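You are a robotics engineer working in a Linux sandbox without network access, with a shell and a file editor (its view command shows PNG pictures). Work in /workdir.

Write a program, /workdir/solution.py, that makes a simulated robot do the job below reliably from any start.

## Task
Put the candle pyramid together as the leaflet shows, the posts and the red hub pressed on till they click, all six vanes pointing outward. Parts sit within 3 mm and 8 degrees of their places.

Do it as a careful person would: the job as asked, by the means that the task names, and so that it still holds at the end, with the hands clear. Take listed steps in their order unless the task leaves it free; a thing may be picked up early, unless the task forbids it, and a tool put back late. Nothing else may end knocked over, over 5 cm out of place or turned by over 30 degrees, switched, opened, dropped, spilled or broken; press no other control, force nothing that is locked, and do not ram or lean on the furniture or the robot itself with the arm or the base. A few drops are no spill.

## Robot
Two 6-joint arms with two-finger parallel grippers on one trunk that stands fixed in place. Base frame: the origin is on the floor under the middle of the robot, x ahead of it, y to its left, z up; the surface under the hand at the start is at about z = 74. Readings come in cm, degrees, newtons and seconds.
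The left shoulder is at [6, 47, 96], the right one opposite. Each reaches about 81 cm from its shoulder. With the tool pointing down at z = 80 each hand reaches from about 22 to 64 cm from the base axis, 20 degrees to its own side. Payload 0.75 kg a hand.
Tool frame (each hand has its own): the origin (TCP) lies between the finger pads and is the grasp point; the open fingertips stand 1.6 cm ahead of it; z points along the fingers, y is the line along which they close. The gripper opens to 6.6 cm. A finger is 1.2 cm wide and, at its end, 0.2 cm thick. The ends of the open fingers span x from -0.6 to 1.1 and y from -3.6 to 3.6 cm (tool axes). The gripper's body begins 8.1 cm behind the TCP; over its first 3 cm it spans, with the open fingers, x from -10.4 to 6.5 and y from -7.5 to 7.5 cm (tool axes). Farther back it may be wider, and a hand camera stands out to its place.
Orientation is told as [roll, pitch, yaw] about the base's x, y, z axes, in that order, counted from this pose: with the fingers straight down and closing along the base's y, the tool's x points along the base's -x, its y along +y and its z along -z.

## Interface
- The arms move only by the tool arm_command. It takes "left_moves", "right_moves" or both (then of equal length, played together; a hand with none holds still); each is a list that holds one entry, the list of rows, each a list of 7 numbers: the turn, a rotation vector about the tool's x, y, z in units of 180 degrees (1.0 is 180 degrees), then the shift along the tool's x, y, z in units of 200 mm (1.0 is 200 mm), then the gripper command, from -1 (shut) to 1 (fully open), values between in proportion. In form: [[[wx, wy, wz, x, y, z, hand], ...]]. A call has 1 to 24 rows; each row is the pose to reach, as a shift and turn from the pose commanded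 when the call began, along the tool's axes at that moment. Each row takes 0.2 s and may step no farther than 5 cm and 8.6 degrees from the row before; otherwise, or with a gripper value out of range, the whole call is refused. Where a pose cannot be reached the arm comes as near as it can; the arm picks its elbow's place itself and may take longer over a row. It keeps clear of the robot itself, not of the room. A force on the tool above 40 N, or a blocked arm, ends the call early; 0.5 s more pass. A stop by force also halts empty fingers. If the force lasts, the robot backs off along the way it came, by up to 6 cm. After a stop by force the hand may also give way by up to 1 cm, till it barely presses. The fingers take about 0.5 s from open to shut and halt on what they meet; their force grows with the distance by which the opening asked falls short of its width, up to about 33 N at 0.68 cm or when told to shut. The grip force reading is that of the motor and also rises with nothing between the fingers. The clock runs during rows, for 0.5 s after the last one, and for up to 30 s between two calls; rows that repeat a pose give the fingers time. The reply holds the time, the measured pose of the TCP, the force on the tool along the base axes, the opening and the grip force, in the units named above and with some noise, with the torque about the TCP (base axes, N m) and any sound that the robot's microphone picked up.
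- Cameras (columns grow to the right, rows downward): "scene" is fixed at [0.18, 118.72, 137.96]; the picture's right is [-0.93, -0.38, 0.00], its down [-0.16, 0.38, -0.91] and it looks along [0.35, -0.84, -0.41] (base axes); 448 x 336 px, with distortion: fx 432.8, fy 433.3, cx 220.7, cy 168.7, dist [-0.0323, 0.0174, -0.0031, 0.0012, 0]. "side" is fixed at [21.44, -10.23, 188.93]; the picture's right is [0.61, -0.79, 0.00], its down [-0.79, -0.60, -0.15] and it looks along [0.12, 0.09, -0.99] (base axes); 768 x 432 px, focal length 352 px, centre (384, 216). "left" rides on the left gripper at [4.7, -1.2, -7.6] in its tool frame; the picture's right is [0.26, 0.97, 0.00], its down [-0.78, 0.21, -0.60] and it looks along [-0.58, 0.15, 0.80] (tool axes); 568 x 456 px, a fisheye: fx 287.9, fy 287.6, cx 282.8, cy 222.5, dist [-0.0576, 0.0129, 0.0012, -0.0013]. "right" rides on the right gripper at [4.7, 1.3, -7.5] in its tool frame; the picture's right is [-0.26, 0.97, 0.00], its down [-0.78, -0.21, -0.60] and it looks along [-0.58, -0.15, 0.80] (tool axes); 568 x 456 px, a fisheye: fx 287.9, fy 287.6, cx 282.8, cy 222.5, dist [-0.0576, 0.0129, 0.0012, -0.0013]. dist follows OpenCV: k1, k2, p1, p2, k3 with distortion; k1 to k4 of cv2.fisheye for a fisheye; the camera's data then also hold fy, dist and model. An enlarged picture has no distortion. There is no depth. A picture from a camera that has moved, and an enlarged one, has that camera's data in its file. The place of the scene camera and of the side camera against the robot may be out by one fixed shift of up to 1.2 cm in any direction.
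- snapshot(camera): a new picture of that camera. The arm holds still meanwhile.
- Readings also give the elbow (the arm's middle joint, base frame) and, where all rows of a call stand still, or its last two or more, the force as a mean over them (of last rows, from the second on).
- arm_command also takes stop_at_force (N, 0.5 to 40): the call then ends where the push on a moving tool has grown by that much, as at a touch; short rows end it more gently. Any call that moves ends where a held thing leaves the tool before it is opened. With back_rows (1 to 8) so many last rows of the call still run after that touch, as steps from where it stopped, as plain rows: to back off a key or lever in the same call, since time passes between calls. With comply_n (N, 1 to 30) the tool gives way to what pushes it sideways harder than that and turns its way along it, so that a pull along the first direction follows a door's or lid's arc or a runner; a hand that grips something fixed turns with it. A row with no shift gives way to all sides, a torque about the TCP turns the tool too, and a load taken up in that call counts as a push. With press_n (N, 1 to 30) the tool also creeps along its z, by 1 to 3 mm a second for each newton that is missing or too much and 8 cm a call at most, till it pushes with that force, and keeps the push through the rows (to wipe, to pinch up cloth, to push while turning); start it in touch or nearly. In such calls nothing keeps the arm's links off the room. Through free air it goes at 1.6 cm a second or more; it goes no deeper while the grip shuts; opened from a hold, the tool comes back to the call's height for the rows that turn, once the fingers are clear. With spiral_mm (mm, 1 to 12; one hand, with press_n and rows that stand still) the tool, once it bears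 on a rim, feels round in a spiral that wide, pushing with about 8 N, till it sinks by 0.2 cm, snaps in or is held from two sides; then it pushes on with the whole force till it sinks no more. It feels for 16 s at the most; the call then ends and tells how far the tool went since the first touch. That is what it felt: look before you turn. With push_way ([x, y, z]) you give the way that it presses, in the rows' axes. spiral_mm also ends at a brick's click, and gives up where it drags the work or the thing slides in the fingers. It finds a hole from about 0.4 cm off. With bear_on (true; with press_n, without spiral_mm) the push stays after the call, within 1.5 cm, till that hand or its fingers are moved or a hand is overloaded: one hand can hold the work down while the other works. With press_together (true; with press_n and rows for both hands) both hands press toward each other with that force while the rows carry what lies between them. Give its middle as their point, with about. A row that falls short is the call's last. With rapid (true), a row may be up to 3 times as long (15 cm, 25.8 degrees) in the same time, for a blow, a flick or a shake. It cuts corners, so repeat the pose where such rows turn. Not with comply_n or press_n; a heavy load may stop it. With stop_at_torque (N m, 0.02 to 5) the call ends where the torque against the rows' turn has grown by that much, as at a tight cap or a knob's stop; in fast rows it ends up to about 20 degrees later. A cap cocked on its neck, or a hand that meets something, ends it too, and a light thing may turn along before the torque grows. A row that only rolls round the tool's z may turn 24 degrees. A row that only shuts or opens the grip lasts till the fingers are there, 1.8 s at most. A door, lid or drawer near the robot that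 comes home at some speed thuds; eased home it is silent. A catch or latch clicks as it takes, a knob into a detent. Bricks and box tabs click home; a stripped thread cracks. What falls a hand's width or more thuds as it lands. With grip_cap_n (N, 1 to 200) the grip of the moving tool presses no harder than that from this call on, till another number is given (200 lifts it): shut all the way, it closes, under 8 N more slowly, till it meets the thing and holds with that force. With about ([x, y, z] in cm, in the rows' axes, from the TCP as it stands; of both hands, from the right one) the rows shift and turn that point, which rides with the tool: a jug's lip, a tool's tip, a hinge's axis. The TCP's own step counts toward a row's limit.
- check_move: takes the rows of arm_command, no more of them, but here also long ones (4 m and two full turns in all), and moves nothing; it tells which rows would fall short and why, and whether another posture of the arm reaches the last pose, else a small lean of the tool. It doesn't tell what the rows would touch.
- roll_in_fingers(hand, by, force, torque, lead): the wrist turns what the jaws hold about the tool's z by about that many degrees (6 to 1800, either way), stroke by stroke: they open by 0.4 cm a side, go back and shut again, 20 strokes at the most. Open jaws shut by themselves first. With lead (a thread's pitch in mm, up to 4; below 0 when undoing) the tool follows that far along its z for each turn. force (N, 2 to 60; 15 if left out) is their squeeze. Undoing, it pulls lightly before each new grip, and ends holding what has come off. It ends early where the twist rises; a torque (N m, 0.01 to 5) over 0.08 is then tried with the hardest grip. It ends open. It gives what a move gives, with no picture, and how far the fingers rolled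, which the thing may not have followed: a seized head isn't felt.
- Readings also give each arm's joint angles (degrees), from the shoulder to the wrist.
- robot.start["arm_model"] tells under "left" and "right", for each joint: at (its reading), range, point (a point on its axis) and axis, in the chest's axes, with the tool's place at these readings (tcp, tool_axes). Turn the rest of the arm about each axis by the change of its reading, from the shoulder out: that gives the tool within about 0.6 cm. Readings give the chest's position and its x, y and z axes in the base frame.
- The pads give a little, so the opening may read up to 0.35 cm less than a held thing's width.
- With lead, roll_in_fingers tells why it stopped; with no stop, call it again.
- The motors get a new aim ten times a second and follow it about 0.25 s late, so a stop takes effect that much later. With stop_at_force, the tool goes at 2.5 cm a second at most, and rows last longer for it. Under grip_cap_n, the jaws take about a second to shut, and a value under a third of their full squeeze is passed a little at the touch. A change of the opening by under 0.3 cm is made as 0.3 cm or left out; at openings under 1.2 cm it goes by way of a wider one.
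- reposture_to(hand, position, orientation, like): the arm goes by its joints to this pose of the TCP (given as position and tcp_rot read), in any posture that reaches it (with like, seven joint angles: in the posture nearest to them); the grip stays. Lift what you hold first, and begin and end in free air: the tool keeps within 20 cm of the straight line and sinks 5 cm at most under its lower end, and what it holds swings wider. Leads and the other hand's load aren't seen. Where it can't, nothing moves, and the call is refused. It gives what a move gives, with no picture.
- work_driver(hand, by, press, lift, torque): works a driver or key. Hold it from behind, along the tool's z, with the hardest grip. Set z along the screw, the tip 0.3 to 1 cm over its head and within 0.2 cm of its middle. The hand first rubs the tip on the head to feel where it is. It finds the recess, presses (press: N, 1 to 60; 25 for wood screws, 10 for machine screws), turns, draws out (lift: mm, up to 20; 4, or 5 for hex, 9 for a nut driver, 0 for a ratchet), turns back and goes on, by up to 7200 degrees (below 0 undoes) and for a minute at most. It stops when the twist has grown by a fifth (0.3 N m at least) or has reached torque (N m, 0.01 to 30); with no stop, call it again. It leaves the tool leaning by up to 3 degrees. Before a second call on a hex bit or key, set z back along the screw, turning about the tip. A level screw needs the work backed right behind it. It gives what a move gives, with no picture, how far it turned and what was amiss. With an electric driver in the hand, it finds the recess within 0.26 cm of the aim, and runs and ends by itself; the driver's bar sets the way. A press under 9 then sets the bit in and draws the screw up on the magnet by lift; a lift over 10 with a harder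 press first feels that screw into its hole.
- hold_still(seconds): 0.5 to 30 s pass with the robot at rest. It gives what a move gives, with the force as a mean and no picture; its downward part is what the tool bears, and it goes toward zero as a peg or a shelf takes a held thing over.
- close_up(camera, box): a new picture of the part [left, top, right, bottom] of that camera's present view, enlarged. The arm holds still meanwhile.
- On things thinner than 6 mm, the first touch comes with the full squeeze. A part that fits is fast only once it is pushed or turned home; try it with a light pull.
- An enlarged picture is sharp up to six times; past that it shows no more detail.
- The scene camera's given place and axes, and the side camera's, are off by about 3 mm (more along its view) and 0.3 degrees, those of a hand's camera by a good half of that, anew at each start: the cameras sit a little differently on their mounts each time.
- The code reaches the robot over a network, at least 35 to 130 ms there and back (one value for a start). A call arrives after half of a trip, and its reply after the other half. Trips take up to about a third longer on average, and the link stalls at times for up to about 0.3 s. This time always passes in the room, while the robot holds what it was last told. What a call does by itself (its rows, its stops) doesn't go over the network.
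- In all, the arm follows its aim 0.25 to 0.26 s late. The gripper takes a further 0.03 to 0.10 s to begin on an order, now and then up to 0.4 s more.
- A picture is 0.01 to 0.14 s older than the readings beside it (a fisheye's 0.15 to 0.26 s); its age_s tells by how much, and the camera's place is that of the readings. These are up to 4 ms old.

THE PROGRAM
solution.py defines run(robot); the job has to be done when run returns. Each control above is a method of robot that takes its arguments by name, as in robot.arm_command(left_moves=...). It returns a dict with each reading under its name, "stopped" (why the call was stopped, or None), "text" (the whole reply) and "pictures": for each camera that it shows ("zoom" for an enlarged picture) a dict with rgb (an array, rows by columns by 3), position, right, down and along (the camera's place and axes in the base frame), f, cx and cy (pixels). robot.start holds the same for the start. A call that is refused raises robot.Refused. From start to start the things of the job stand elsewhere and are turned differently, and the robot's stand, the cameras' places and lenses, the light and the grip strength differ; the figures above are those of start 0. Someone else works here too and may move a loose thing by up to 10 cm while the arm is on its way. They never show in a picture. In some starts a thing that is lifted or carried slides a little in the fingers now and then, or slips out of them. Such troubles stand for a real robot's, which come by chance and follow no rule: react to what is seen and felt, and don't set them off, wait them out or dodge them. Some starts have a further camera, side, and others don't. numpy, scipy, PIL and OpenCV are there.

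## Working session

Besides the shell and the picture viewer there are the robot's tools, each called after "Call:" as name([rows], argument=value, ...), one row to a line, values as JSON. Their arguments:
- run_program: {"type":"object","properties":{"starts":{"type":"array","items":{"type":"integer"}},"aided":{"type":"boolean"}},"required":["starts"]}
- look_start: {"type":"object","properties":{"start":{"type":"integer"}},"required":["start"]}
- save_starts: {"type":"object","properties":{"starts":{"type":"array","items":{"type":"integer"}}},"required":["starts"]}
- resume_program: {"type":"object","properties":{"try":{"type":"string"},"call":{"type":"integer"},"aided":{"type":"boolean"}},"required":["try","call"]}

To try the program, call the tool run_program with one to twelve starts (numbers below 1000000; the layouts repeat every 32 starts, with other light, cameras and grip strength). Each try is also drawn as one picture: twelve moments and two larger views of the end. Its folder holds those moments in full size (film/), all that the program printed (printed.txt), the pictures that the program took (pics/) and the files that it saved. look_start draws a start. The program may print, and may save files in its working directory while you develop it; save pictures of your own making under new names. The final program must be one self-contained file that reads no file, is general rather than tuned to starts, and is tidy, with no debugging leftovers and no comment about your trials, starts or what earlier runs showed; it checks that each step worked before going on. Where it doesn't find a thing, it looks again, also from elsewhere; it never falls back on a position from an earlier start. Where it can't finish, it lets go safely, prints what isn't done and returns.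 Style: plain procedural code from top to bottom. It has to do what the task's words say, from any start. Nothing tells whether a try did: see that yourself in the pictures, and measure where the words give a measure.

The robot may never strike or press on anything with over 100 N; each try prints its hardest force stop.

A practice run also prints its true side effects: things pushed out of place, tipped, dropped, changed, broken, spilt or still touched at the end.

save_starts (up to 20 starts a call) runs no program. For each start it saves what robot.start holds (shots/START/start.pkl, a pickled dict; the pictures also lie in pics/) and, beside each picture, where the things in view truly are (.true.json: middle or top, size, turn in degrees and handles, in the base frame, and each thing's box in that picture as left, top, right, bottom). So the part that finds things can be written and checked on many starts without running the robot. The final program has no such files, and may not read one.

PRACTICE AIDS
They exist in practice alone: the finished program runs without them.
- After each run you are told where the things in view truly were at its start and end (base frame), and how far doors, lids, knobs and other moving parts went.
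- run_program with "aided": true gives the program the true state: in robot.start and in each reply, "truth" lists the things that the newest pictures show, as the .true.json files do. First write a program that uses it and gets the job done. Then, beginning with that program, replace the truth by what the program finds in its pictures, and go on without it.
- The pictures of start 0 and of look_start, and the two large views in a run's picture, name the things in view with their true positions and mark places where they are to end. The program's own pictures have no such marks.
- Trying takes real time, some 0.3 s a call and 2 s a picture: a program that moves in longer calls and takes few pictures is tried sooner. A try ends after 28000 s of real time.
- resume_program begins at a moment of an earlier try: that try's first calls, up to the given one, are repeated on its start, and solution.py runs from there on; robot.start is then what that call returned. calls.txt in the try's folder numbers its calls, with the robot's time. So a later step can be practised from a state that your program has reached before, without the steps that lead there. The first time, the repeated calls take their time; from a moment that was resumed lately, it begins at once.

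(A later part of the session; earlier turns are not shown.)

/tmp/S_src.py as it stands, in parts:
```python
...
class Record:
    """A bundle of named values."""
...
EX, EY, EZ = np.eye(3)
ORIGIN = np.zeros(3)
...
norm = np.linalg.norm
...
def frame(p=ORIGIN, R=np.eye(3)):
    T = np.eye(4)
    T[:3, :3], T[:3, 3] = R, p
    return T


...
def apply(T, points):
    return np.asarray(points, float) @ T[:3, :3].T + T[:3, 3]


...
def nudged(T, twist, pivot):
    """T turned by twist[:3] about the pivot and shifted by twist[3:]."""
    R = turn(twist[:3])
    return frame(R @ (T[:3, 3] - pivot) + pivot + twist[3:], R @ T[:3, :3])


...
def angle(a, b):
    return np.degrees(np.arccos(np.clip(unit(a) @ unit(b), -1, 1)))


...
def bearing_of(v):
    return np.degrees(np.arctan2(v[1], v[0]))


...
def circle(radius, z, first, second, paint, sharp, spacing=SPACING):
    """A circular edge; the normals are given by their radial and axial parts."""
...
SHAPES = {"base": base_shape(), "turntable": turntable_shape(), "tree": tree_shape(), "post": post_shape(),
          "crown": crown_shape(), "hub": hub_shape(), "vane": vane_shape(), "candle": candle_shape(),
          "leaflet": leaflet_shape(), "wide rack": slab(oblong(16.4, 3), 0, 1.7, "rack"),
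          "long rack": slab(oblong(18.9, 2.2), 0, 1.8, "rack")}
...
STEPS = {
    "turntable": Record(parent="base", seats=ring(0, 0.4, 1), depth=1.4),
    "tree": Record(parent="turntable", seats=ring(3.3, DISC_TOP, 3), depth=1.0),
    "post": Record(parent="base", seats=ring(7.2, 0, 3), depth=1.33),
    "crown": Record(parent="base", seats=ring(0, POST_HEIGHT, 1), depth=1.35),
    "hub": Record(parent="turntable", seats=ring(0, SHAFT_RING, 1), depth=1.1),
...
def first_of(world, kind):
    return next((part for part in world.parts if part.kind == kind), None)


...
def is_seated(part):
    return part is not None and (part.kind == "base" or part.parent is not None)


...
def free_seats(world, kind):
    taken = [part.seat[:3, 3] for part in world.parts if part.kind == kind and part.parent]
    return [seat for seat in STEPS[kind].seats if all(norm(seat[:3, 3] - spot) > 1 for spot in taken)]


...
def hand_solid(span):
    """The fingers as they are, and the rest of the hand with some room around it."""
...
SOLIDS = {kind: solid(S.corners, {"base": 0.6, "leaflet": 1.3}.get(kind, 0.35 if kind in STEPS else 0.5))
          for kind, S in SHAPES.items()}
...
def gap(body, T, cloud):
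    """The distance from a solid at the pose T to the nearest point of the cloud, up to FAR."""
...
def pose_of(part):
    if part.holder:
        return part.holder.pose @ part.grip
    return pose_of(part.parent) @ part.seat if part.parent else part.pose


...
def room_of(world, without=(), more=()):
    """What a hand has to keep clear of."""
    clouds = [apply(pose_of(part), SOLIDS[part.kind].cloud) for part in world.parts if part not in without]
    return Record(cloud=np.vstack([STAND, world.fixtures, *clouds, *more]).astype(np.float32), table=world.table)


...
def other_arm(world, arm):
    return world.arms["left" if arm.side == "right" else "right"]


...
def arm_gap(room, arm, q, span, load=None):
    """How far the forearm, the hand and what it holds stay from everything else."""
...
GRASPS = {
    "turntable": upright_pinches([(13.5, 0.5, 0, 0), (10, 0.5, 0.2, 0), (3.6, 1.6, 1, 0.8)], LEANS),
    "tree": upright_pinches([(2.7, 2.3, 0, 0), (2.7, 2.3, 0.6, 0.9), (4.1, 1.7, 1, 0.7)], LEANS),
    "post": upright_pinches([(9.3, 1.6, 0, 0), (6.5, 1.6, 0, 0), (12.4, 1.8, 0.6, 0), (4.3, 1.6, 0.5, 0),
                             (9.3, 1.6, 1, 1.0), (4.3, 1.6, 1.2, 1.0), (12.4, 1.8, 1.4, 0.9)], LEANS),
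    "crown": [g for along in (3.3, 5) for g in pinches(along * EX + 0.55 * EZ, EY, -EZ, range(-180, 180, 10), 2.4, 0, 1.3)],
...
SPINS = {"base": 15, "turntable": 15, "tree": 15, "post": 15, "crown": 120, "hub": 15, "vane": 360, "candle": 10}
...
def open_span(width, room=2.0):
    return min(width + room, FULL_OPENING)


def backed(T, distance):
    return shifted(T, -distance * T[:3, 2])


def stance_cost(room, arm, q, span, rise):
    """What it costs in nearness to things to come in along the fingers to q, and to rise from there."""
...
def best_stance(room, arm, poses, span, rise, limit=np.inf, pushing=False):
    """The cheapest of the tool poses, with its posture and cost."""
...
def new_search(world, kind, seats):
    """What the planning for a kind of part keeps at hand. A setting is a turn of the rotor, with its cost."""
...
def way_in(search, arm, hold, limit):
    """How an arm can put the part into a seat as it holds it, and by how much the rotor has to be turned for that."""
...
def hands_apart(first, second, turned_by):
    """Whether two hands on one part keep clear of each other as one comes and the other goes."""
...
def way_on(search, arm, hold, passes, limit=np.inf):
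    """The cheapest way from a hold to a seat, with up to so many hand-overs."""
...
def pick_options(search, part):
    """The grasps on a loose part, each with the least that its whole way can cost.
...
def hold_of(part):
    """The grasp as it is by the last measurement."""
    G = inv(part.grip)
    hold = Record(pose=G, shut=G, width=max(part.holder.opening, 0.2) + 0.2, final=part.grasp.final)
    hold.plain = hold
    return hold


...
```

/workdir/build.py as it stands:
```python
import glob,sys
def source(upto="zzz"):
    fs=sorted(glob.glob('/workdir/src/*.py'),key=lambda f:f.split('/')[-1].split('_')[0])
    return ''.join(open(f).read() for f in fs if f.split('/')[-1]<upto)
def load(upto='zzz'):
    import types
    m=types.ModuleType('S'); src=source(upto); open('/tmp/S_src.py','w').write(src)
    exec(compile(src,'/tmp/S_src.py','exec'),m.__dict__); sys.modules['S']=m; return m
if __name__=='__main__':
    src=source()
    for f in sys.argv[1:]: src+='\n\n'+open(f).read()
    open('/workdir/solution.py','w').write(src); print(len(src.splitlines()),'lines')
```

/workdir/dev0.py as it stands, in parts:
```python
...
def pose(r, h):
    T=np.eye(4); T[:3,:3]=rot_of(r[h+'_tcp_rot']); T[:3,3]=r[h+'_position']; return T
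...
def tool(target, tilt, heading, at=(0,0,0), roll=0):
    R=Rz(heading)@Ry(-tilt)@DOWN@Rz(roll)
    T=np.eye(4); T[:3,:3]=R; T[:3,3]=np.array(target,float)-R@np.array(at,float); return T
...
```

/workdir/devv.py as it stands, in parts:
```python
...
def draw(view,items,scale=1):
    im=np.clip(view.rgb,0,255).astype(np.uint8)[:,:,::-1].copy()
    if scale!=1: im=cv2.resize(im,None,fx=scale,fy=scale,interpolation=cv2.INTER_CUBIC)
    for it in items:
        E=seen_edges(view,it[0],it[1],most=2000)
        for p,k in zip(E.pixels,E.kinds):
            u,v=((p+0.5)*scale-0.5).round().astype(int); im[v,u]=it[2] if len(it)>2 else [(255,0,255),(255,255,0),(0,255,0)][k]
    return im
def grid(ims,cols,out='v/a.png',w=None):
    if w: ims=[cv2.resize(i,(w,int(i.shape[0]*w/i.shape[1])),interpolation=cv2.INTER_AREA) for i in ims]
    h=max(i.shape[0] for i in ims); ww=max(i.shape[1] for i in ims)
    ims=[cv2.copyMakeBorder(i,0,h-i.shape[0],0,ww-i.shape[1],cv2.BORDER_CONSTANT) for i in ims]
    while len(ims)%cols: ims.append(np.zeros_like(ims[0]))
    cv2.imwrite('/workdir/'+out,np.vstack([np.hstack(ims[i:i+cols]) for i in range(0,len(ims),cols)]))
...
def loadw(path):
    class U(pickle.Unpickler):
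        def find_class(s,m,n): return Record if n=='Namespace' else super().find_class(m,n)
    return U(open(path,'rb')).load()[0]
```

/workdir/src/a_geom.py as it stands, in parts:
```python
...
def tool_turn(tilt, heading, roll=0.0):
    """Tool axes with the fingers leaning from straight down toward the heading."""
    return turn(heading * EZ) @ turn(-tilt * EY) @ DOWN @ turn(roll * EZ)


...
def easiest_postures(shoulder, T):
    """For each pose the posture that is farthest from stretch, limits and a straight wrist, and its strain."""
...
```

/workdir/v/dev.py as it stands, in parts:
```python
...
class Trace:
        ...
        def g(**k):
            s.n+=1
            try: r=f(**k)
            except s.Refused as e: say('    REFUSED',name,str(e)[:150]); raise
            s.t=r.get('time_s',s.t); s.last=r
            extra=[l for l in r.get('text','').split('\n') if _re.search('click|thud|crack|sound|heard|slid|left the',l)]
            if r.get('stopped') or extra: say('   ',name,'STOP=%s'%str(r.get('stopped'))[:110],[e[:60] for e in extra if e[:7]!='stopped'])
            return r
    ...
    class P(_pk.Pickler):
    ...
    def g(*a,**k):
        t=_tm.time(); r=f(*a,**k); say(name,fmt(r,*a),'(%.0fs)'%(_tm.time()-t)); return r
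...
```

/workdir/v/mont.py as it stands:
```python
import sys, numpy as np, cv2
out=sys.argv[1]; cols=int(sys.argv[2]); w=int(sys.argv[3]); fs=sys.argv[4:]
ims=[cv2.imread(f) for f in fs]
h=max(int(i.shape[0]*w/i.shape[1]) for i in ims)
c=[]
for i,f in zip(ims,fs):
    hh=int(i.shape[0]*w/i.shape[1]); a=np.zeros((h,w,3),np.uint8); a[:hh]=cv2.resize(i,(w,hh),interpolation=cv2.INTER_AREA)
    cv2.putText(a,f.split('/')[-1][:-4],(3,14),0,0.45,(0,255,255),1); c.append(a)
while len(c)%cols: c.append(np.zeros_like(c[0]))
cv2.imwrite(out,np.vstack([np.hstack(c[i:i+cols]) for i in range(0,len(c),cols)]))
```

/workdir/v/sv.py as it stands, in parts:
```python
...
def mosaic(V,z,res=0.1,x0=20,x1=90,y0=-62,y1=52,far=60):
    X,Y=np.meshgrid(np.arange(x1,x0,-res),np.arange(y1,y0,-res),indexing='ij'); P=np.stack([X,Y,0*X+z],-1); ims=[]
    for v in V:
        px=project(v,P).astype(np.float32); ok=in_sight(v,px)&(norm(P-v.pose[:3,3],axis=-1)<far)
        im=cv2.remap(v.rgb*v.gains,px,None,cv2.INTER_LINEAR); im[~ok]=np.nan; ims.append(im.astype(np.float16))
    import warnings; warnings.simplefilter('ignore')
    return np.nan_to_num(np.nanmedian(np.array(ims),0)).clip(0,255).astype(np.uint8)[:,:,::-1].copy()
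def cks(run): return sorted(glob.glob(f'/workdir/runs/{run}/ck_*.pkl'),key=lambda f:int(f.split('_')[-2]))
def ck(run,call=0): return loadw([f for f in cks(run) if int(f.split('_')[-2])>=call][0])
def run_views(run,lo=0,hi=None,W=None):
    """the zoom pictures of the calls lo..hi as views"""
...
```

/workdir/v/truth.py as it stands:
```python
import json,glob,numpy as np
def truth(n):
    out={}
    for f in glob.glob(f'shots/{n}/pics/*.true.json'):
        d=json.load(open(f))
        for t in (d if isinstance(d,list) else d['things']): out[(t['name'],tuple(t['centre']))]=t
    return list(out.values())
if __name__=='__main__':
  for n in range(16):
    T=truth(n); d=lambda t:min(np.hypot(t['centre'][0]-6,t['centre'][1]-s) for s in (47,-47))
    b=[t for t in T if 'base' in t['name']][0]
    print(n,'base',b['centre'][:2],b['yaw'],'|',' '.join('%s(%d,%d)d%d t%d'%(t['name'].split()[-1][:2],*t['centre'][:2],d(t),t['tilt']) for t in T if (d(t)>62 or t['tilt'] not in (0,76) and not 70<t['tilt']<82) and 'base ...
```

View /workdir/v/a.png

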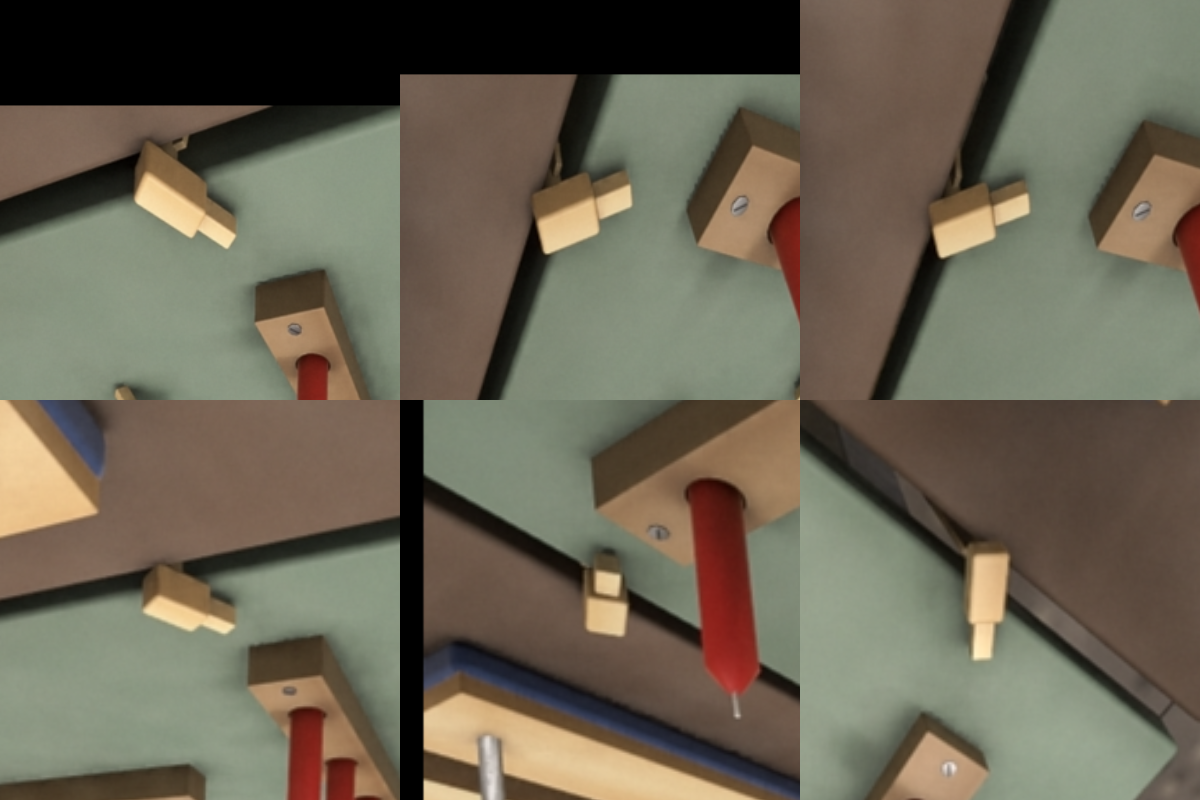

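```bash
cd /workdir && cat v/devv.py | head -30; grep -n "next_way" runs/039_start21/log.txt | sed -n 19,50p | cut -c1-120; cat > /tmp/q.py <<'EOF'
from sv import *
for f in cks('039_start21'):
    c=int(f.split('_')[-2])
    if c not in [int(cks('039_start21')[k].split('_')[-2]) for k in (0,10,14,17,19,21)]+[719]: continue
    W=loadw(f); p=min((p for p in W.parts if p.kind=='vane'),key=lambda p:norm(pose_of(p)[:2,3]-[64,-3]))
    o=pick_options(Record(world=W,kind='vane',settings=[Record(goals=np.eye(4)[None])],least={a:np.zeros(len(GRASPS['vane'])) for a in W.arms.values()}),p)
    best=(np.inf,)
    for x in sorted(o,key=lambda x:x.bound):
        if x.bound>=best[0]: break
        s=best_stance(x.room,x.arm,frame(x.higher*EZ)@x.tools,open_span(x.width),3)
        if s.cost+x.effort<best[0]: best=(s.cost+x.effort,x.arm.side,x.grasp.width,angle(s.pose[:3,2],-EZ))
    print(c,sum(q.parent is not None for q in W.parts),p.pose[:3,3],p.pose[:3,0],best)
print(first_of(W,'leaflet').pose[:3,[0,3]].T)
EOF
./py /tmp/q.py
```

```text
184:[447 774s] next_way == vane cost 2.0 pick by 0 right tilt 16 w1.2/1.2 at [ 45. -20.] (0s)
191:[455 786s] next_way == vane cost 0.7 place by 0 tilt 16 (0s)
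198:[475 809s] next_way == vane cost 4.9 pick by 0 right tilt 37 w0.2/0.2 at [ 53. -28.] (2s)
205:[483 823s] next_way == vane cost 4.3 pass by 0 w1.2 (0s)
212:[497 852s] next_way == vane cost 1.0 place by 0 tilt 30 (0s)
219:[521 888s] next_way == vane cost 7.4 pick by -30 right tilt 28 w0.8/0.2 at [ 62. -40.] (8s)
237:[548 945s] next_way == vane cost 5.5 pick by 0 right tilt 28 w0.8/0.2 at [ 62. -40.] (3s)
244:[558 960s] next_way == vane cost 4.3 pass by 0 w1.2 (0s)
251:[572 986s] next_way == vane cost 0.9 place by 0 tilt 31 (0s)
258:[597 1023s] next_way == vane cost 10.0 pick by 0 right tilt 18 w1.1/1.1 at [ 45. -37.] (19s)
265:[605 1048s] next_way == vane cost 7.7 pass by 0 w0.2 (1s)
272:[621 1079s] next_way == vane cost 4.3 pass by 0 w1.2 (0s)
279:[636 1105s] next_way == vane cost 0.9 place by 0 tilt 29 (0s)
286:[663 1142s] next_way == vane cost 10.5 pick by 60 right tilt 24 w1.5/0.2 at [ 40. -37.] (5s)
293:[676 1176s] next_way == vane cost 8.0 pick by 0 right tilt 24 w1.5/0.2 at [ 40. -37.] (4s)
300:[684 1192s] next_way == vane cost 4.4 pass by 0 w1.2 (0s)
307:[695 1214s] next_way == vane cost 0.4 place by 0 tilt 30 (0s)
314:[719 1250s] next_way == vane NO WAY (0s)
328:[729 1272s] next_way == vane NO WAY (0s)
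337:[737 1291s] next_way == vane NO WAY (0s)
367:[768 1349s] next_way == vane NO WAY (0s)
384:[781 1370s] next_way == vane NO WAY (0s)
401:[789 1390s] next_way == vane NO WAY (0s)
415:[797 1411s] next_way == vane NO WAY (0s)
428:[808 1432s] next_way == vane NO WAY (1s)
444:[818 1453s] next_way == vane NO WAY (0s)
460:[826 1473s] next_way == vane NO WAY (0s)
473:[834 1494s] next_way == vane NO WAY (1s)
489:[842 1512s] next_way == vane NO WAY (0s)
503:[856 1539s] next_way == vane NO WAY (0s)
515:[867 1561s] next_way == vane NO WAY (0s)
529:[878 1585s] next_way == vane NO WAY (0s)
146 0 [64.77 -5.66 74.49] [-0.01  1.    0.07] (inf,)
303 5 [64.77 -5.66 74.49] [-0.01  1.    0.07] (inf,)
372 7 [64.77 -5.66 74.49] [-0.01  1.    0.07] (inf,)
416 8 [64.77 -5.66 74.49] [-0.01  1.    0.07] (inf,)
454 9 [64.77 -5.66 74.49] [-0.01  1.    0.07] (inf,)
482 10 [64.77 -5.66 74.49] [-0.01  1.    0.07] (inf,)
719 14 [64.77 -5.66 74.49] [-0.01  1.    0.07] (inf,)
[[  1.     0.03   0.  ]
 [ 69.61 -10.25  74.02]]cat: v/devv.py: No such file or directory
```

```bash
cd /workdir && v/L 039_start26 365 410 | cut -c1-130; echo; v/L 039_start23 856 905 | grep -v "fit\|settle\|shut" | cut -c1-130; echo;  v/L 039_start22 640 723 | grep "next_way\|place\|hand_over" | cut -c1-130
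```

```text
[366 633s]   d79 amiss hub 0.73/424 0.75/272 [-0. -2.] h 39 lean 0.5
[369 638s]     push 5 [0. 0.] read [ -5.  -7. -20.] [-0.   0.1  0.   0.3  0.3  0.2] [0.2 0.6 8.7]
[370 638s]   d80 amiss hub 0.73/406 0.75/270 [ -5. -16.] h 10 lean 0.0
[371 640s]     push 8 [ 5. 16.] read [ -3. -11. -22.] [-0.2  0.   0.1  0.7  0.2  0.2] [ 0.3 -0.5 10.9]
[372 640s]   d81 amiss hub 0.73/408 0.74/270 [ -4. -19.] h 11 lean 0.2
[373 642s]     push 11 [ 9. 34.] read [-11.  -0. -25.] [-0.1  0.   0.2  1.2 -0.  -0.1] [ 3.6  3.2 14.4]
[374 642s]   d82 amiss hub 0.73/405 0.76/271 [-10.  -7.] h 4 lean 0.5
[375 643s]     arm_command STOP=None ['heard: snap']
[375 643s]     push 14 [19. 41.] read [ -8.  -8. -35.] [-0.3  0.1  0.2  1.9  0.1 -0.1] [ 0.4 -1.2 15.8]
[376 647s]     push 0 [0. 0.] read [ 12. -18.   9.] [-0.1 -0.1  0.1 -0.4  0.1 -0.1] [-0.4 -1.4 -0.8]
[378 651s] place hub 1 open [6.59, 3.46] clicks 4 (90s)
[378 651s] next_way == vane cost 2.8 pick by 0 right tilt 41 w1.9/1.2 at [ 46. -13.] (0s)
[380 656s]   d83 fit vane r 0.79 n194 turn [ 0.  -0.1  0.4] shift [-0.06  0.09 -0.12] 0.1s
[382 658s]   d84 fit vane r 0.76 n372 turn [ 0.2  0.  -0. ] shift [-0.01  0.   -0.  ] 0.1s
[383 660s]   settle [-3. -5.  1.] [ 0. -0.  2.] -> [-3. -5.  1.] [ 0. -0.  2.]
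[384 662s]     shut 200 1.09 31.0
[385 664s] pick vane True open [6.59, 1.08] clicks 4 (18s)
[386 664s]   d85 fit vane r 0.35 n152 turn [-3.7 -1.2 -1.7] shift [-0.21  0.12  0.15] 0.4s
[386 664s] next_way == vane NO WAY (1s)
[392 678s] set_down True (19s)
[404 701s]   d86 fit base r 0.72 n1774 turn [0.1 0.1 0.1] shift [0.03 0.   0.15] 0.6s
[404 701s]   d87 fit turntable r 0.76 n1309 turn [   0.3   -0.2 -120.3] shift [-0.01  0.    0.09] 3.2s
[404 701s]   d88 fit tree r 0.65 n321 turn [ 0.5 -0.7 -0. ] shift [-0.02  0.03  0.01] 0.1s
[404 701s]   d89 fit tree r 0.70 n183 turn [ 1.6 -0.3  0. ] shift [-0.03  0.12  0.08] 0.1s
[404 701s]   d90 fit tree r 0.78 n376 turn [ 0.5 -0.4 -0. ] shift [ 0.01 -0.    0.01] 0.1s
[404 701s]   d91 fit post r 0.70 n242 turn [-0.1  0.   0. ] shift [ 0.03 -0.03  0.17] 0.1s
[404 701s]   d92 fit post r 0.72 n622 turn [ 0.1 -0.1  0. ] shift [0.02 0.01 0.18] 0.2s
[404 701s]   d93 fit vane r 0.12 n843 turn [ 2.9 -3.4 -1. ] shift [-0.18  0.07 -0.22] 0.1s
[404 701s]   d94 fit vane r 0.81 n649 turn [ 0.6 -0.3  0.5] shift [ 0.06  0.04 -0.08] 0.1s
[404 701s]   d95 fit candle r 0.88 n175 turn [ 0.8 -0.3 -0. ] shift [0.03 0.09 0.1 ] 0.0s
[404 701s] take_stock True views 4  (2s)
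[404 701s] look_for_lost parts 25 (35s)
[404 701s] next_way == vane cost 4.5 pick by 0 right tilt 33 w0.2/0.2 at [ 56. -20.] (1s)
[406 713s]   d96 fit vane r 0.84 n222 turn [-0.1 -0.6 -0.2] shift [-0.    0.1  -0.11] 0.1s
[408 715s]   d97 fit vane r 0.82 n442 turn [0.1 0.1 0.1] shift [ 0.01  0.01 -0.03] 0.1s
[409 717s]   settle [-3. -7.  2.] [-6. -1.  2.] -> [-3. -7.  2.] [-6. -1.  2.]
[410 719s]     shut 200 0.09 30.5

[856 1557s] swing hub -60 True (66s)
[856 1557s] press_again missing 1 (0s)
[856 1557s] next_way == vane cost 14.0 pick by 0 right tilt 11 w0.7/0.7 at [ 57. -16.] (2s)
[863 1573s] pick vane True open [2.43, 1.08] clicks 3 (28s)
[864 1573s] next_way == vane cost 9.5 pass by 0 w0.2 (0s)
[877 1603s] hand_over vane True open [0.07, 2.48] clicks 3 (59s)
[878 1603s] next_way == vane cost 5.0 pass by 0 w1.2 (0s)
[889 1623s] hand_over vane True open [1.67, 1.1] clicks 3 (40s)
[890 1623s] next_way == vane cost 7.8 pass by 0 w0.2 (0s)
[903 1648s] hand_over vane True open [0.07, 2.48] clicks 3 (57s)
[904 1648s] next_way == vane NO WAY (0s)

[644 1158s] next_way == candle cost 0.2 place by 0 tilt 65 (0s)
[669 1202s] place candle True open [6.57, 2.72] clicks 4 (116s)
[669 1202s] next_way == candle cost 2.0 pick by 0 right tilt 64 w1.4/1.4 at [ 33. -42.] (11s)
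[679 1232s] next_way == candle cost 1.0 place by 0 tilt 63 (0s)
[723 1287s] place candle True open [6.57, 2.67] clicks 4 (140s)
[723 1287s] next_way == candle cost 7.0 pick by 0 right tilt 34 w1.4/1.4 at [ 33. -48.] (15s)
```

```bash
cd /workdir && cat > /tmp/q.py <<'EOF'
from sv import *
W=ck('039_start21'); V=run_views('039_start21')
im=mosaic(V,74.3,0.06,30,85,-30,25)
def px(P): return np.int32([(25-P[1])/0.06,(85-P[0])/0.06])
for p in W.parts:
    for c in apply(p.pose,SOLIDS[p.kind].cloud)[::3]:
        if c[2]<77 and p.kind in('leaflet','vane'): cv2.circle(im,tuple(px(c).tolist()),1,(255,0,255),-1)
for c in W.fixtures:
    cv2.circle(im,tuple(px(c).tolist()),1,(0,0,255),-1)
cv2.imwrite('/tmp/m1.png',im)
EOF
./py /tmp/q.py; python3 v/mont.py v/a.png 2 700 /tmp/m1.png runs/039_start21/pics/000_scene.png
```

```text
Traceback (most recent call last):
  File "/tmp/q.py", line 3, in <module>
    im=mosaic(V,74.3,0.06,30,85,-30,25)
  File "/workdir/v/sv.py", line 24, in mosaic
    px=project(v,P).astype(np.float32); ok=in_sight(v,px)&(norm(P-v.pose[:3,3],axis=-1)<far)
       ~~~~~~~^^^^^
  File "/tmp/S_src.py", line 347, in project
    local = (points - view.pose[:3, 3]) @ view.pose[:3, :3]
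                      ^^^^^^^^^
AttributeError: 'Record' object has no attribute 'pose'
[ WARN:0@0.007] global loadsave.cpp:275 findDecoder imread_('/tmp/m1.png'): can't open/read file: check file path/integrity
Traceback (most recent call last):
  File "/workdir/v/mont.py", line 4, in <module>
    h=max(int(i.shape[0]*w/i.shape[1]) for i in ims)
  File "/workdir/v/mont.py", line 4, in <genexpr>
    h=max(int(i.shape[0]*w/i.shape[1]) for i in ims)
              ^^^^^^^
AttributeError: 'NoneType' object has no attribute 'shape'
```

```bash
cd /workdir && sed -n 40,60p v/sv.py; cat devv.py | head -30
```

```text
        p=json.load(open(fn[:-3]+'json')); C=campose(p); a=W.arms[looks[k][0] if looks else sides[k]]
        q=np.array(looks[k][1]) if looks else easiest_postures(a.shoulder,C@inv(a.given_mount))[0]
        if not np.isfinite(q[0]): print('no IK',run,k); continue
        v=view_of(dict(p,rgb=np.array(Image.open(fn).convert('RGB'))),a.gains); v.arm,v.joints,v.opening,v.read,v.call=a,q,looks[k][2] if looks else 6.6,C@inv(a.given_mount),c
        locate(v); mask_fingers(v); V.append(v)
    return W,V
import sys; sys.path.insert(0,'/workdir')
import build; S=build.load()
from S import *
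import pickle,time
np.set_printoptions(precision=2,suppress=True,linewidth=170)
def campose(p):
    R=np.stack([p['right'],p['down'],p['along']],1); u,_,v=np.linalg.svd(R); return frame(p['position'],u@v)
def draw(view,items,scale=1):
    im=np.clip(view.rgb,0,255).astype(np.uint8)[:,:,::-1].copy()
    if scale!=1: im=cv2.resize(im,None,fx=scale,fy=scale,interpolation=cv2.INTER_CUBIC)
    for it in items:
        E=seen_edges(view,it[0],it[1],most=2000)
        for p,k in zip(E.pixels,E.kinds):
            u,v=((p+0.5)*scale-0.5).round().astype(int); im[v,u]=it[2] if len(it)>2 else [(255,0,255),(255,255,0),(0,255,0)][k]
    return im
def grid(ims,cols,out='v/a.png',w=None):
    if w: ims=[cv2.resize(i,(w,int(i.shape[0]*w/i.shape[1])),interpolation=cv2.INTER_AREA) for i in ims]
    h=max(i.shape[0] for i in ims); ww=max(i.shape[1] for i in ims)
    ims=[cv2.copyMakeBorder(i,0,h-i.shape[0],0,ww-i.shape[1],cv2.BORDER_CONSTANT) for i in ims]
    while len(ims)%cols: ims.append(np.zeros_like(ims[0]))
    cv2.imwrite('/workdir/'+out,np.vstack([np.hstack(ims[i:i+cols]) for i in range(0,len(ims),cols)]))
def refine_params(make,p,free,items,rounds=2,reach=4,slack=(20,20,20,5,5,5),sig=0.3):
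    """items: list of [views, T]; Gauss-Newton on shape parameters and poses together"""
    p=dict(p); p0=dict(p)
    for it in range(rounds):
        M=make(**p); Ms=[make(**{**p,k:p[k]+1e-4}) for k in free]
        H=np.diag([1/(sig*(30 if k.startswith('deg') else 1))**2 for k in free]); g=H@np.array([p0[k]-p[k] for k in free]); sc=[]
        for item in items:
            views,T=item[:2]; sl=item[2] if len(item)>2 else slack
            r=fit(views,[guess(M,T,sl)],reaches=(reach,reach,3)); item[1]=T=r.pose; sc.append(r.score)
```

```bash
cd /workdir && sed -i "s/^W=ck('039_start21'); V=run_views('039_start21')/W,V=run_views('039_start21')/" /tmp/q.py && ./py /tmp/q.py; python3 v/mont.py v/a.png 2 700 /tmp/m1.png runs/039_start21/pics/000_scene.png
```

```text
(no output)
```

View /workdir/v/a.png

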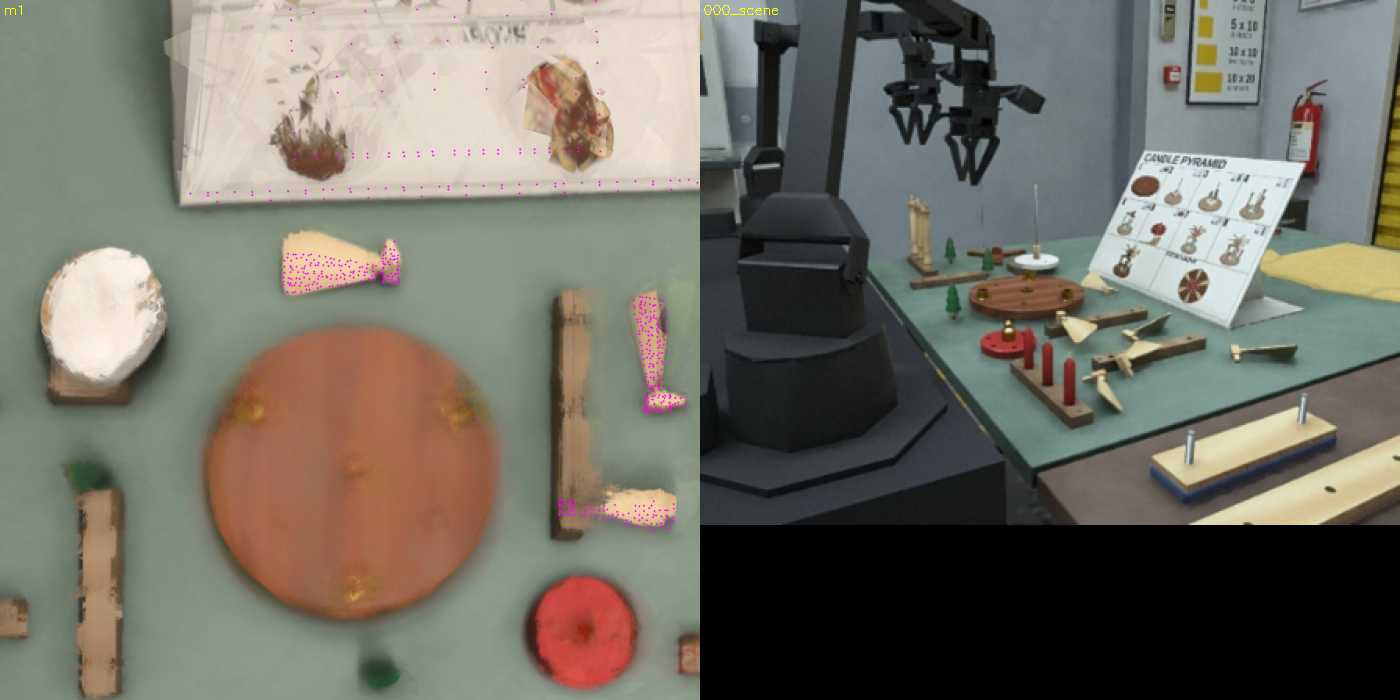

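```bash
cd /workdir && cat > /tmp/q.py <<'EOF'
from sv import *
import S as M
for run,c,kind in (('039_start26',385,'vane'),('039_start22',731,'candle'),('039_start23',903,'vane')):
    W=ck(run,c); p=[p for p in W.parts if p.holder][0]; arm=p.holder
    nxt=ck(run,c+3); 
    h=hold_of(p); s=new_search(W,kind,free_seats(W,kind))
    print(run,arm.side,'hold at',h.pose[:3,3],'z',h.pose[:3,2],'y',h.pose[:3,1],'final',h.final,'width',h.width,'spoiled',list(W.spoiled.values()),'free',[pose_of(first_of(W,STEPS[kind].parent))@x@[0,0,0,1] for x in free_seats(W,kind)][:2])
    w=way_on(s,arm,h,2); print('  way',w.cost,getattr(w,'act',None))
    o=other_arm(W,arm); G=[g for g in GRASPS[kind] if g.plain is g]
    ap=[g for g in G if any(hands_apart(h,g,t) for t in range(0,360,max(45,SPINS[kind])))]
    print('  apart',len(ap),'of',len(G),'final',sum(g.final for g in ap),' way_in other',sorted(round(way_in(s,o,g,np.inf).cost,1) for g in ap if g.final)[:6],'all other',sorted(round(way_in(s,o,g,np.inf).cost,1) for g in G if g.final)[:4],'all self',sorted(round(way_in(s,arm,g,np.inf).cost,1) for g in G if g.final)[:4])
EOF
./py /tmp/q.py
```

```text
039_start26 right hold at [0.17 0.   1.66] z [-0.5   0.   -0.86] y [ 0. -1. -0.] final True width 1.28 spoiled [] free [array([50.58,  0.13, 95.29,  1.  ]), array([53.72, -0.5 , 95.29,  1.  ])]
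  way 1.6780351951553645 place
  apart 22 of 217 final 0  way_in other [] all other [np.float64(1.1), np.float64(1.2), np.float64(1.2), np.float64(1.3)] all self [np.float64(1.0), np.float64(1.2), np.float64(3.0), np.float64(3.2)]
039_start22 right hold at [-0.47  0.27  6.37] z [ 0.5  -0.29 -0.82] y [0.51 0.86 0.  ] final True width 1.53 spoiled [] free [array([45.22,  0.13, 76.62,  1.  ])]
  way 8.702921959878177 pass
  apart 14 of 84 final 14  way_in other [np.float64(4.2), inf, inf, inf, inf, inf] all other [np.float64(0.0), np.float64(0.0), np.float64(0.0), np.float64(0.1)] all self [inf, inf, inf, inf]
039_start23 left hold at [ 6.4  -1.06  0.53] z [0.34 0.8  0.49] y [-0.   -0.52  0.85] final False width 0.4 spoiled [2.3] free [array([53.61, -6.57, 95.41,  1.  ]), array([56.58, -5.38, 95.41,  1.  ])]
  way 4.5865459007732845 pass
  apart 46 of 217 final 14  way_in other [np.float64(1.7), np.float64(1.8), inf, inf, inf, inf] all other [np.float64(1.3), np.float64(1.3), np.float64(1.7), np.float64(1.8)] all self [np.float64(6.9), np.float64(7.4), np.float64(8.1), np.float64(10.3)]
```

```bash
cd /workdir && cat > /tmp/q2.py <<'EOF'
from sv import *
for c in (0,454):
    W=ck('039_start21',c); p=min((p for p in W.parts if p.kind=='vane'),key=lambda p:norm(pose_of(p)[:2,3]-[64,-3]))
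    room=room_of(W,[p]); G=[g for g in GRASPS['vane'] if g.plain is g]; res=[]
    for g in G:
        pt=apply(g.pose,[0.1,0,1.0])
        for ax in (0,2):
            for a in (-55,-45,-35,-25,25,35,45,55):
                T=nudged(g.pose,np.r_[a*g.pose[:3,ax],ORIGIN],pt); span=open_span(g.width+abs(a)/25)
                if any(gap(hand_solid(round(span-0.8,1)),backed(T,b),SOLIDS['vane'].cloud)<0.1 for b in (0,1.5,3)): continue
                for arm in W.arms.values():
                    s=best_stance(room,arm,(p.pose@T)[None],span,3)
                    if s.cost<np.inf: res.append((round(s.cost,1),arm.side,g.width,'xyz'[ax],a,pt.round(1).tolist(),g.pose[:3,2].round(1).tolist(),round(angle(s.pose[:3,2],-EZ))))
    print(c,len(res)); [print('  ',r) for r in sorted(res)[:12]]
EOF
./py /tmp/q2.py
```

```text
0 2
   (np.float64(4.8), 'right', 1.13, 'x', 25, [0.0, -0.7, 1.9], [0.0, 0.7, -0.7], 40)
   (np.float64(4.9), 'right', 1.13, 'x', -25, [0.0, -0.7, 1.9], [0.0, 0.7, -0.7], 40)
454 1
   (np.float64(7.8), 'right', 1.13, 'x', -25, [0.0, -0.7, 1.9], [0.0, 0.7, -0.7], 40)
```

```bash
cd /workdir && grep -n -B1 -A32 "^def easiest_postures" src/a_geom.py; grep -n -A8 "^def tool_turn" src/*.py; cat > /tmp/q2.py <<'EOF'
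from sv import *
W=ck('039_start21',0); p=min((p for p in W.parts if p.kind=='vane'),key=lambda p:norm(pose_of(p)[:2,3]-[64,-3]))
print(p.pose); room=room_of(W,[p])
for name,P in (('head',apply(p.pose,[0,0,1.0])),('blade',apply(p.pose,[6,0,1.18])+EZ*0.8)):
  print(name,P)
  for arm in W.arms.values():
    print(arm.side)
    for tilt in range(10,90,10):
        row=''
        for h in range(-90,91,10):
            Ts=np.array([frame(P,tool_turn(tilt,h,r))@frame(-1.1*EZ) for r in range(-180,180,15)])
            q,c=easiest_postures(arm.shoulder,Ts); n=sum(np.isfinite(c[k]) and stance_cost(room,arm,q[k],2.5,3)<np.inf for k in range(len(c)))
            row+=' %2s'%(n if n else '-' if np.isfinite(c).any() else '.')
        print('  ',tilt,row)
EOF
./py /tmp/q2.py
```

```text
143-
144:def easiest_postures(shoulder, T):
145-    """For each pose the posture that is farthest from stretch, limits and a straight wrist, and its strain."""
146-    q = postures(shoulder, T)
147-    rooms, bend = np.minimum(q - JOINT_LOW, JOINT_HIGH - q), abs(q[..., 4])
148-    room = rooms.min(-1)
149-    strain = (np.maximum(60 - q[..., 2], 0) / 22) ** 2 + (np.maximum(30 - bend, 0) / 13) ** 2
150-    strain += (np.maximum(20 - room, 0) / 10) ** 2 + np.maximum(6 - room, 0) + (q[..., 3] / 120) ** 2 + (q[..., 5] / 220) ** 2
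151-    strain = np.where((q[..., 2] > 21) & (bend > 11) & (rooms > JOINT_MARGIN).all(-1), strain, np.inf)
152-    return np.where(strain[..., :1] <= strain[..., 1:], q[..., 0, :], q[..., 1, :]), strain.min(-1)
src/a_geom.py:107:def tool_turn(tilt, heading, roll=0.0):
src/a_geom.py-108-    """Tool axes with the fingers leaning from straight down toward the heading."""
src/a_geom.py-109-    return turn(heading * EZ) @ turn(-tilt * EY) @ DOWN @ turn(roll * EZ)
src/a_geom.py-110-
src/a_geom.py-111-
src/a_geom.py-112-def links(shoulder, q):
src/a_geom.py-113-    """Elbow, wrist, tool pose and joint axes; q counts as on the right arm."""
src/a_geom.py-114-    R1 = turn(q[0] * EZ)
src/a_geom.py-115-    R2 = R1 @ turn(q[1] * EY)
[[-0.01 -0.29 -0.96 64.77]
 [ 1.    0.06 -0.03 -5.66]
 [ 0.07 -0.95  0.29 74.49]
 [ 0.    0.    0.    1.  ]]
head [63.81 -5.69 74.78]
left
   10   .  .  .  .  .  .  .  .  .  .  .  .  .  .  .  .  .  .  .
   20   .  .  .  .  .  .  .  .  .  .  .  .  .  .  .  .  .  .  .
   30   .  .  .  .  .  .  .  .  .  .  .  .  .  .  .  .  .  .  .
   40   .  .  .  .  .  .  .  .  .  .  .  .  .  .  .  .  .  .  .
   50   .  .  .  .  .  .  .  .  .  .  .  .  .  .  .  .  .  .  .
   60   .  .  .  .  .  .  .  .  .  .  .  .  .  .  .  .  .  .  .
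   70   .  .  .  .  .  .  .  .  .  .  .  .  .  .  .  .  .  .  .
   80   .  .  .  .  .  .  .  .  .  .  .  .  .  .  .  .  .  .  .
right
   10   .  .  .  .  .  .  .  .  .  .  .  .  .  .  .  .  .  .  .
   20   .  .  .  .  .  .  .  .  .  .  .  .  .  .  .  .  .  .  .
   30   .  .  .  .  .  .  .  .  .  .  .  .  .  .  .  .  .  .  .
   40   .  .  .  .  .  .  .  .  .  .  .  -  -  1  -  .  .  .  .
   50   .  .  .  .  .  .  .  .  .  .  -  -  .  .  -  -  .  .  .
   60   .  .  .  .  .  .  .  .  .  .  -  -  .  .  -  -  .  .  .
   70   .  .  .  .  .  .  .  .  .  .  .  -  -  -  -  .  .  .  .
   80   .  .  .  .  .  .  .  .  .  .  .  .  .  .  .  .  .  .  .
blade [63.59  0.29 76.05]
left
   10   .  .  .  .  .  .  .  .  .  .  .  .  .  .  .  .  .  .  .
   20   .  .  .  .  .  .  .  .  .  .  .  .  .  .  .  .  .  .  .
   30   .  .  .  .  .  .  .  .  .  .  .  .  .  .  .  .  .  .  .
   40   .  .  .  .  .  .  .  .  .  .  .  .  .  .  .  .  .  .  .
   50   .  .  .  .  .  .  .  .  .  .  .  .  .  .  .  .  .  .  .
   60   .  .  .  .  -  .  .  .  .  .  .  .  .  .  .  .  .  .  .
   70   .  .  .  .  .  -  .  .  .  .  .  .  .  .  .  .  .  .  .
   80   .  .  .  .  .  .  .  .  .  .  .  .  .  .  .  .  .  .  .
right
   10   .  .  .  .  .  .  .  .  .  .  .  .  .  .  .  .  .  .  .
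   20   .  .  .  .  .  .  .  .  .  .  .  .  .  .  .  .  .  .  .
   30   .  .  .  .  .  .  .  .  .  .  .  .  .  .  .  .  .  .  .
   40   .  .  .  .  .  .  .  .  .  .  .  .  .  .  .  .  .  .  .
   50   .  .  .  .  .  .  .  .  .  .  .  .  .  .  .  .  .  .  .
   60   .  .  .  .  .  .  .  .  .  .  .  .  .  .  .  .  .  .  .
   70   .  .  .  .  .  .  .  .  .  .  .  .  .  .  .  .  .  .  .
   80   .  .  .  .  .  .  .  .  .  .  .  .  .  .  .  .  .  .  .
```

```bash
cd /workdir && v/L 039_start21 719 749 | grep -v "fit tree\|fit post\|fit candle" | cut -c1-120; cat > /tmp/q2.py <<'EOF'
from sv import *
import json
for c in (719,729,737,749):
    W=ck('039_start21',c); print(c,first_of(W,'base').pose[:3,3],sorted(round(bearing_of(pose_of(p)[:3,0])) for p in W.parts if p.kind=='vane' and p.parent),[(a.side,a.pose[:3,3].round()) for a in W.arms.values()])
W,V=run_views('039_start21',737,746,ck('039_start21',737))
for v in V: print(v.call,v.arm.side,v.joints,v.tool[:3,3],arm_gap(room_of(W),v.arm,v.joints+v.arm.offsets,6.6))
grid([draw(v,[(SHAPES[p.kind],pose_of(p)) for p in W.parts if is_seated(p)]) for v in V[:3]],3,w=500)
EOF
./py /tmp/q2.py
```

```text
[719 1250s]   d151 amiss vane 0.63/296 0.88/159 [16. 30.] h 0 lean 2.1
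[719 1250s] sits_well vane True (3s)
[719 1250s] place vane True open [2.48, 6.61] clicks 4 (99s)
[719 1250s] next_way == vane NO WAY (0s)
[729 1272s]   d152 fit base r 0.73 n671 turn [-0.3  0.1 -0. ] shift [ 0.   -0.02  0.02] 0.3s
[729 1272s]   d153 fit turntable r 0.76 n373 turn [-0.2 -0.2 -1.6] shift [-0.01  0.02 -0.02] 1.3s
[729 1272s]   d158 fit crown r 0.76 n195 turn [-0.   0.1  0.6] shift [-0.02  0.12  0.06] 0.1s
[729 1272s]   d159 fit hub r 0.54 n532 turn [ 0.3 -0.4  1.6] shift [-0.08  0.04 -0.05] 0.8s
[729 1272s]   d160 fit vane r 0.72 n294 turn [ 1.3  2.  -0.2] shift [ 0.01 -0.06 -0.08] 0.1s
[729 1272s]   d161 fit vane r 0.85 n470 turn [ 0.3 -1.3 -0.4] shift [ 0.03 -0.05  0.07] 0.1s
[729 1272s]   d162 fit vane r 0.75 n351 turn [ 2.1  2.5 -0.4] shift [-0.11 -0.06  0.  ] 0.1s
[729 1272s] take_stock True views 4  (0s)
[729 1272s] look_for_lost parts 25 (46s)
[729 1272s] next_way == vane NO WAY (0s)
[737 1291s]   d163 fit base r 0.74 n1078 turn [-0.2 -0.1  0.2] shift [ 0.07 -0.05  0.05] 0.3s
[737 1291s]   d164 fit turntable r 0.72 n578 turn [ -0.3   0.  118.3] shift [-0.04 -0.02 -0.05] 1.5s
[737 1291s]   d168 fit vane r 0.81 n730 turn [-0.3 -0.4 -0.1] shift [-0.03  0.02 -0.02] 0.1s
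[737 1291s] take_stock True views 4  (0s)
[737 1291s] look_for_lost parts 25 (43s)
[737 1291s] next_way == vane NO WAY (0s)
[740 1301s]     arm_command STOP=None ['heard: pop']
[749 1314s]   d169 fit base r 0.39 n1074 turn [ 0.  -0.  -0.4] shift [0.01 0.02 0.01] 0.3s
[749 1314s]   d170 fit turntable r 0.45 n680 turn [ -0.8  -0.  120.8] shift [ 0.01 -0.04 -0.07] 1.7s
[749 1314s]   d176 fit crown r 0.52 n547 turn [-0.3 -0.3 -0. ] shift [0.13 0.03 0.02] 0.1s
[749 1314s]   d177 fit vane r 0.52 n52 turn [ 0.4 -1.3  1.7] shift [-0.03 -0.02  0.05] 0.0s
[749 1314s]   d178 fit vane r 0.74 n720 turn [-0.3  0.4 -0.1] shift [ 0.01 -0.05  0.05] 0.1s
[749 1314s] take_stock True views 4  (0s)
[749 1314s] look_for_lost parts 25 (49s)
[749 1314s] press_again missing 1 (0s)
719 [47.23 -2.65 76.24] [-141, -81, -21, 99, 159] [('left', array([ 46.,   4., 102.])), ('right', array([ 43.,  -9., 103.]))]
729 [47.16 -2.61 76.24] [-141, -81, -21, 99, 159] [('left', array([ 28.,  49., 107.])), ('right', array([ 37., -11.,  90.]))]
737 [47.2  -2.69 76.24] [-143, -83, -23, 37, 97] [('left', array([ 28.,  49., 107.])), ('right', array([36.,  3., 90.]))]
749 [47.25 -2.73 76.24] [-142, -22, 38, 98, 158] [('left', array([ 28.,  49., 107.])), ('right', array([ 40., -16.,  89.]))]
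737 right [ 74.5  49.9  53.6 -49.9  76.1 102.5] [36.37  3.46 89.95] 2.5
739 right [ 73.1  52.4  49.5 -49.2  75.7 113.9] [37.76  4.02 89.48] 2.5
742 right [ 25.2  23.2  82.2   8.1  48.5 -63.6] [ 55.   -22.45  95.64] 2.5
744 right [  -3.8   50.8   56.1   51.3   73.2 -114.1] [ 64.84 -36.94  89.48] 2.5
```

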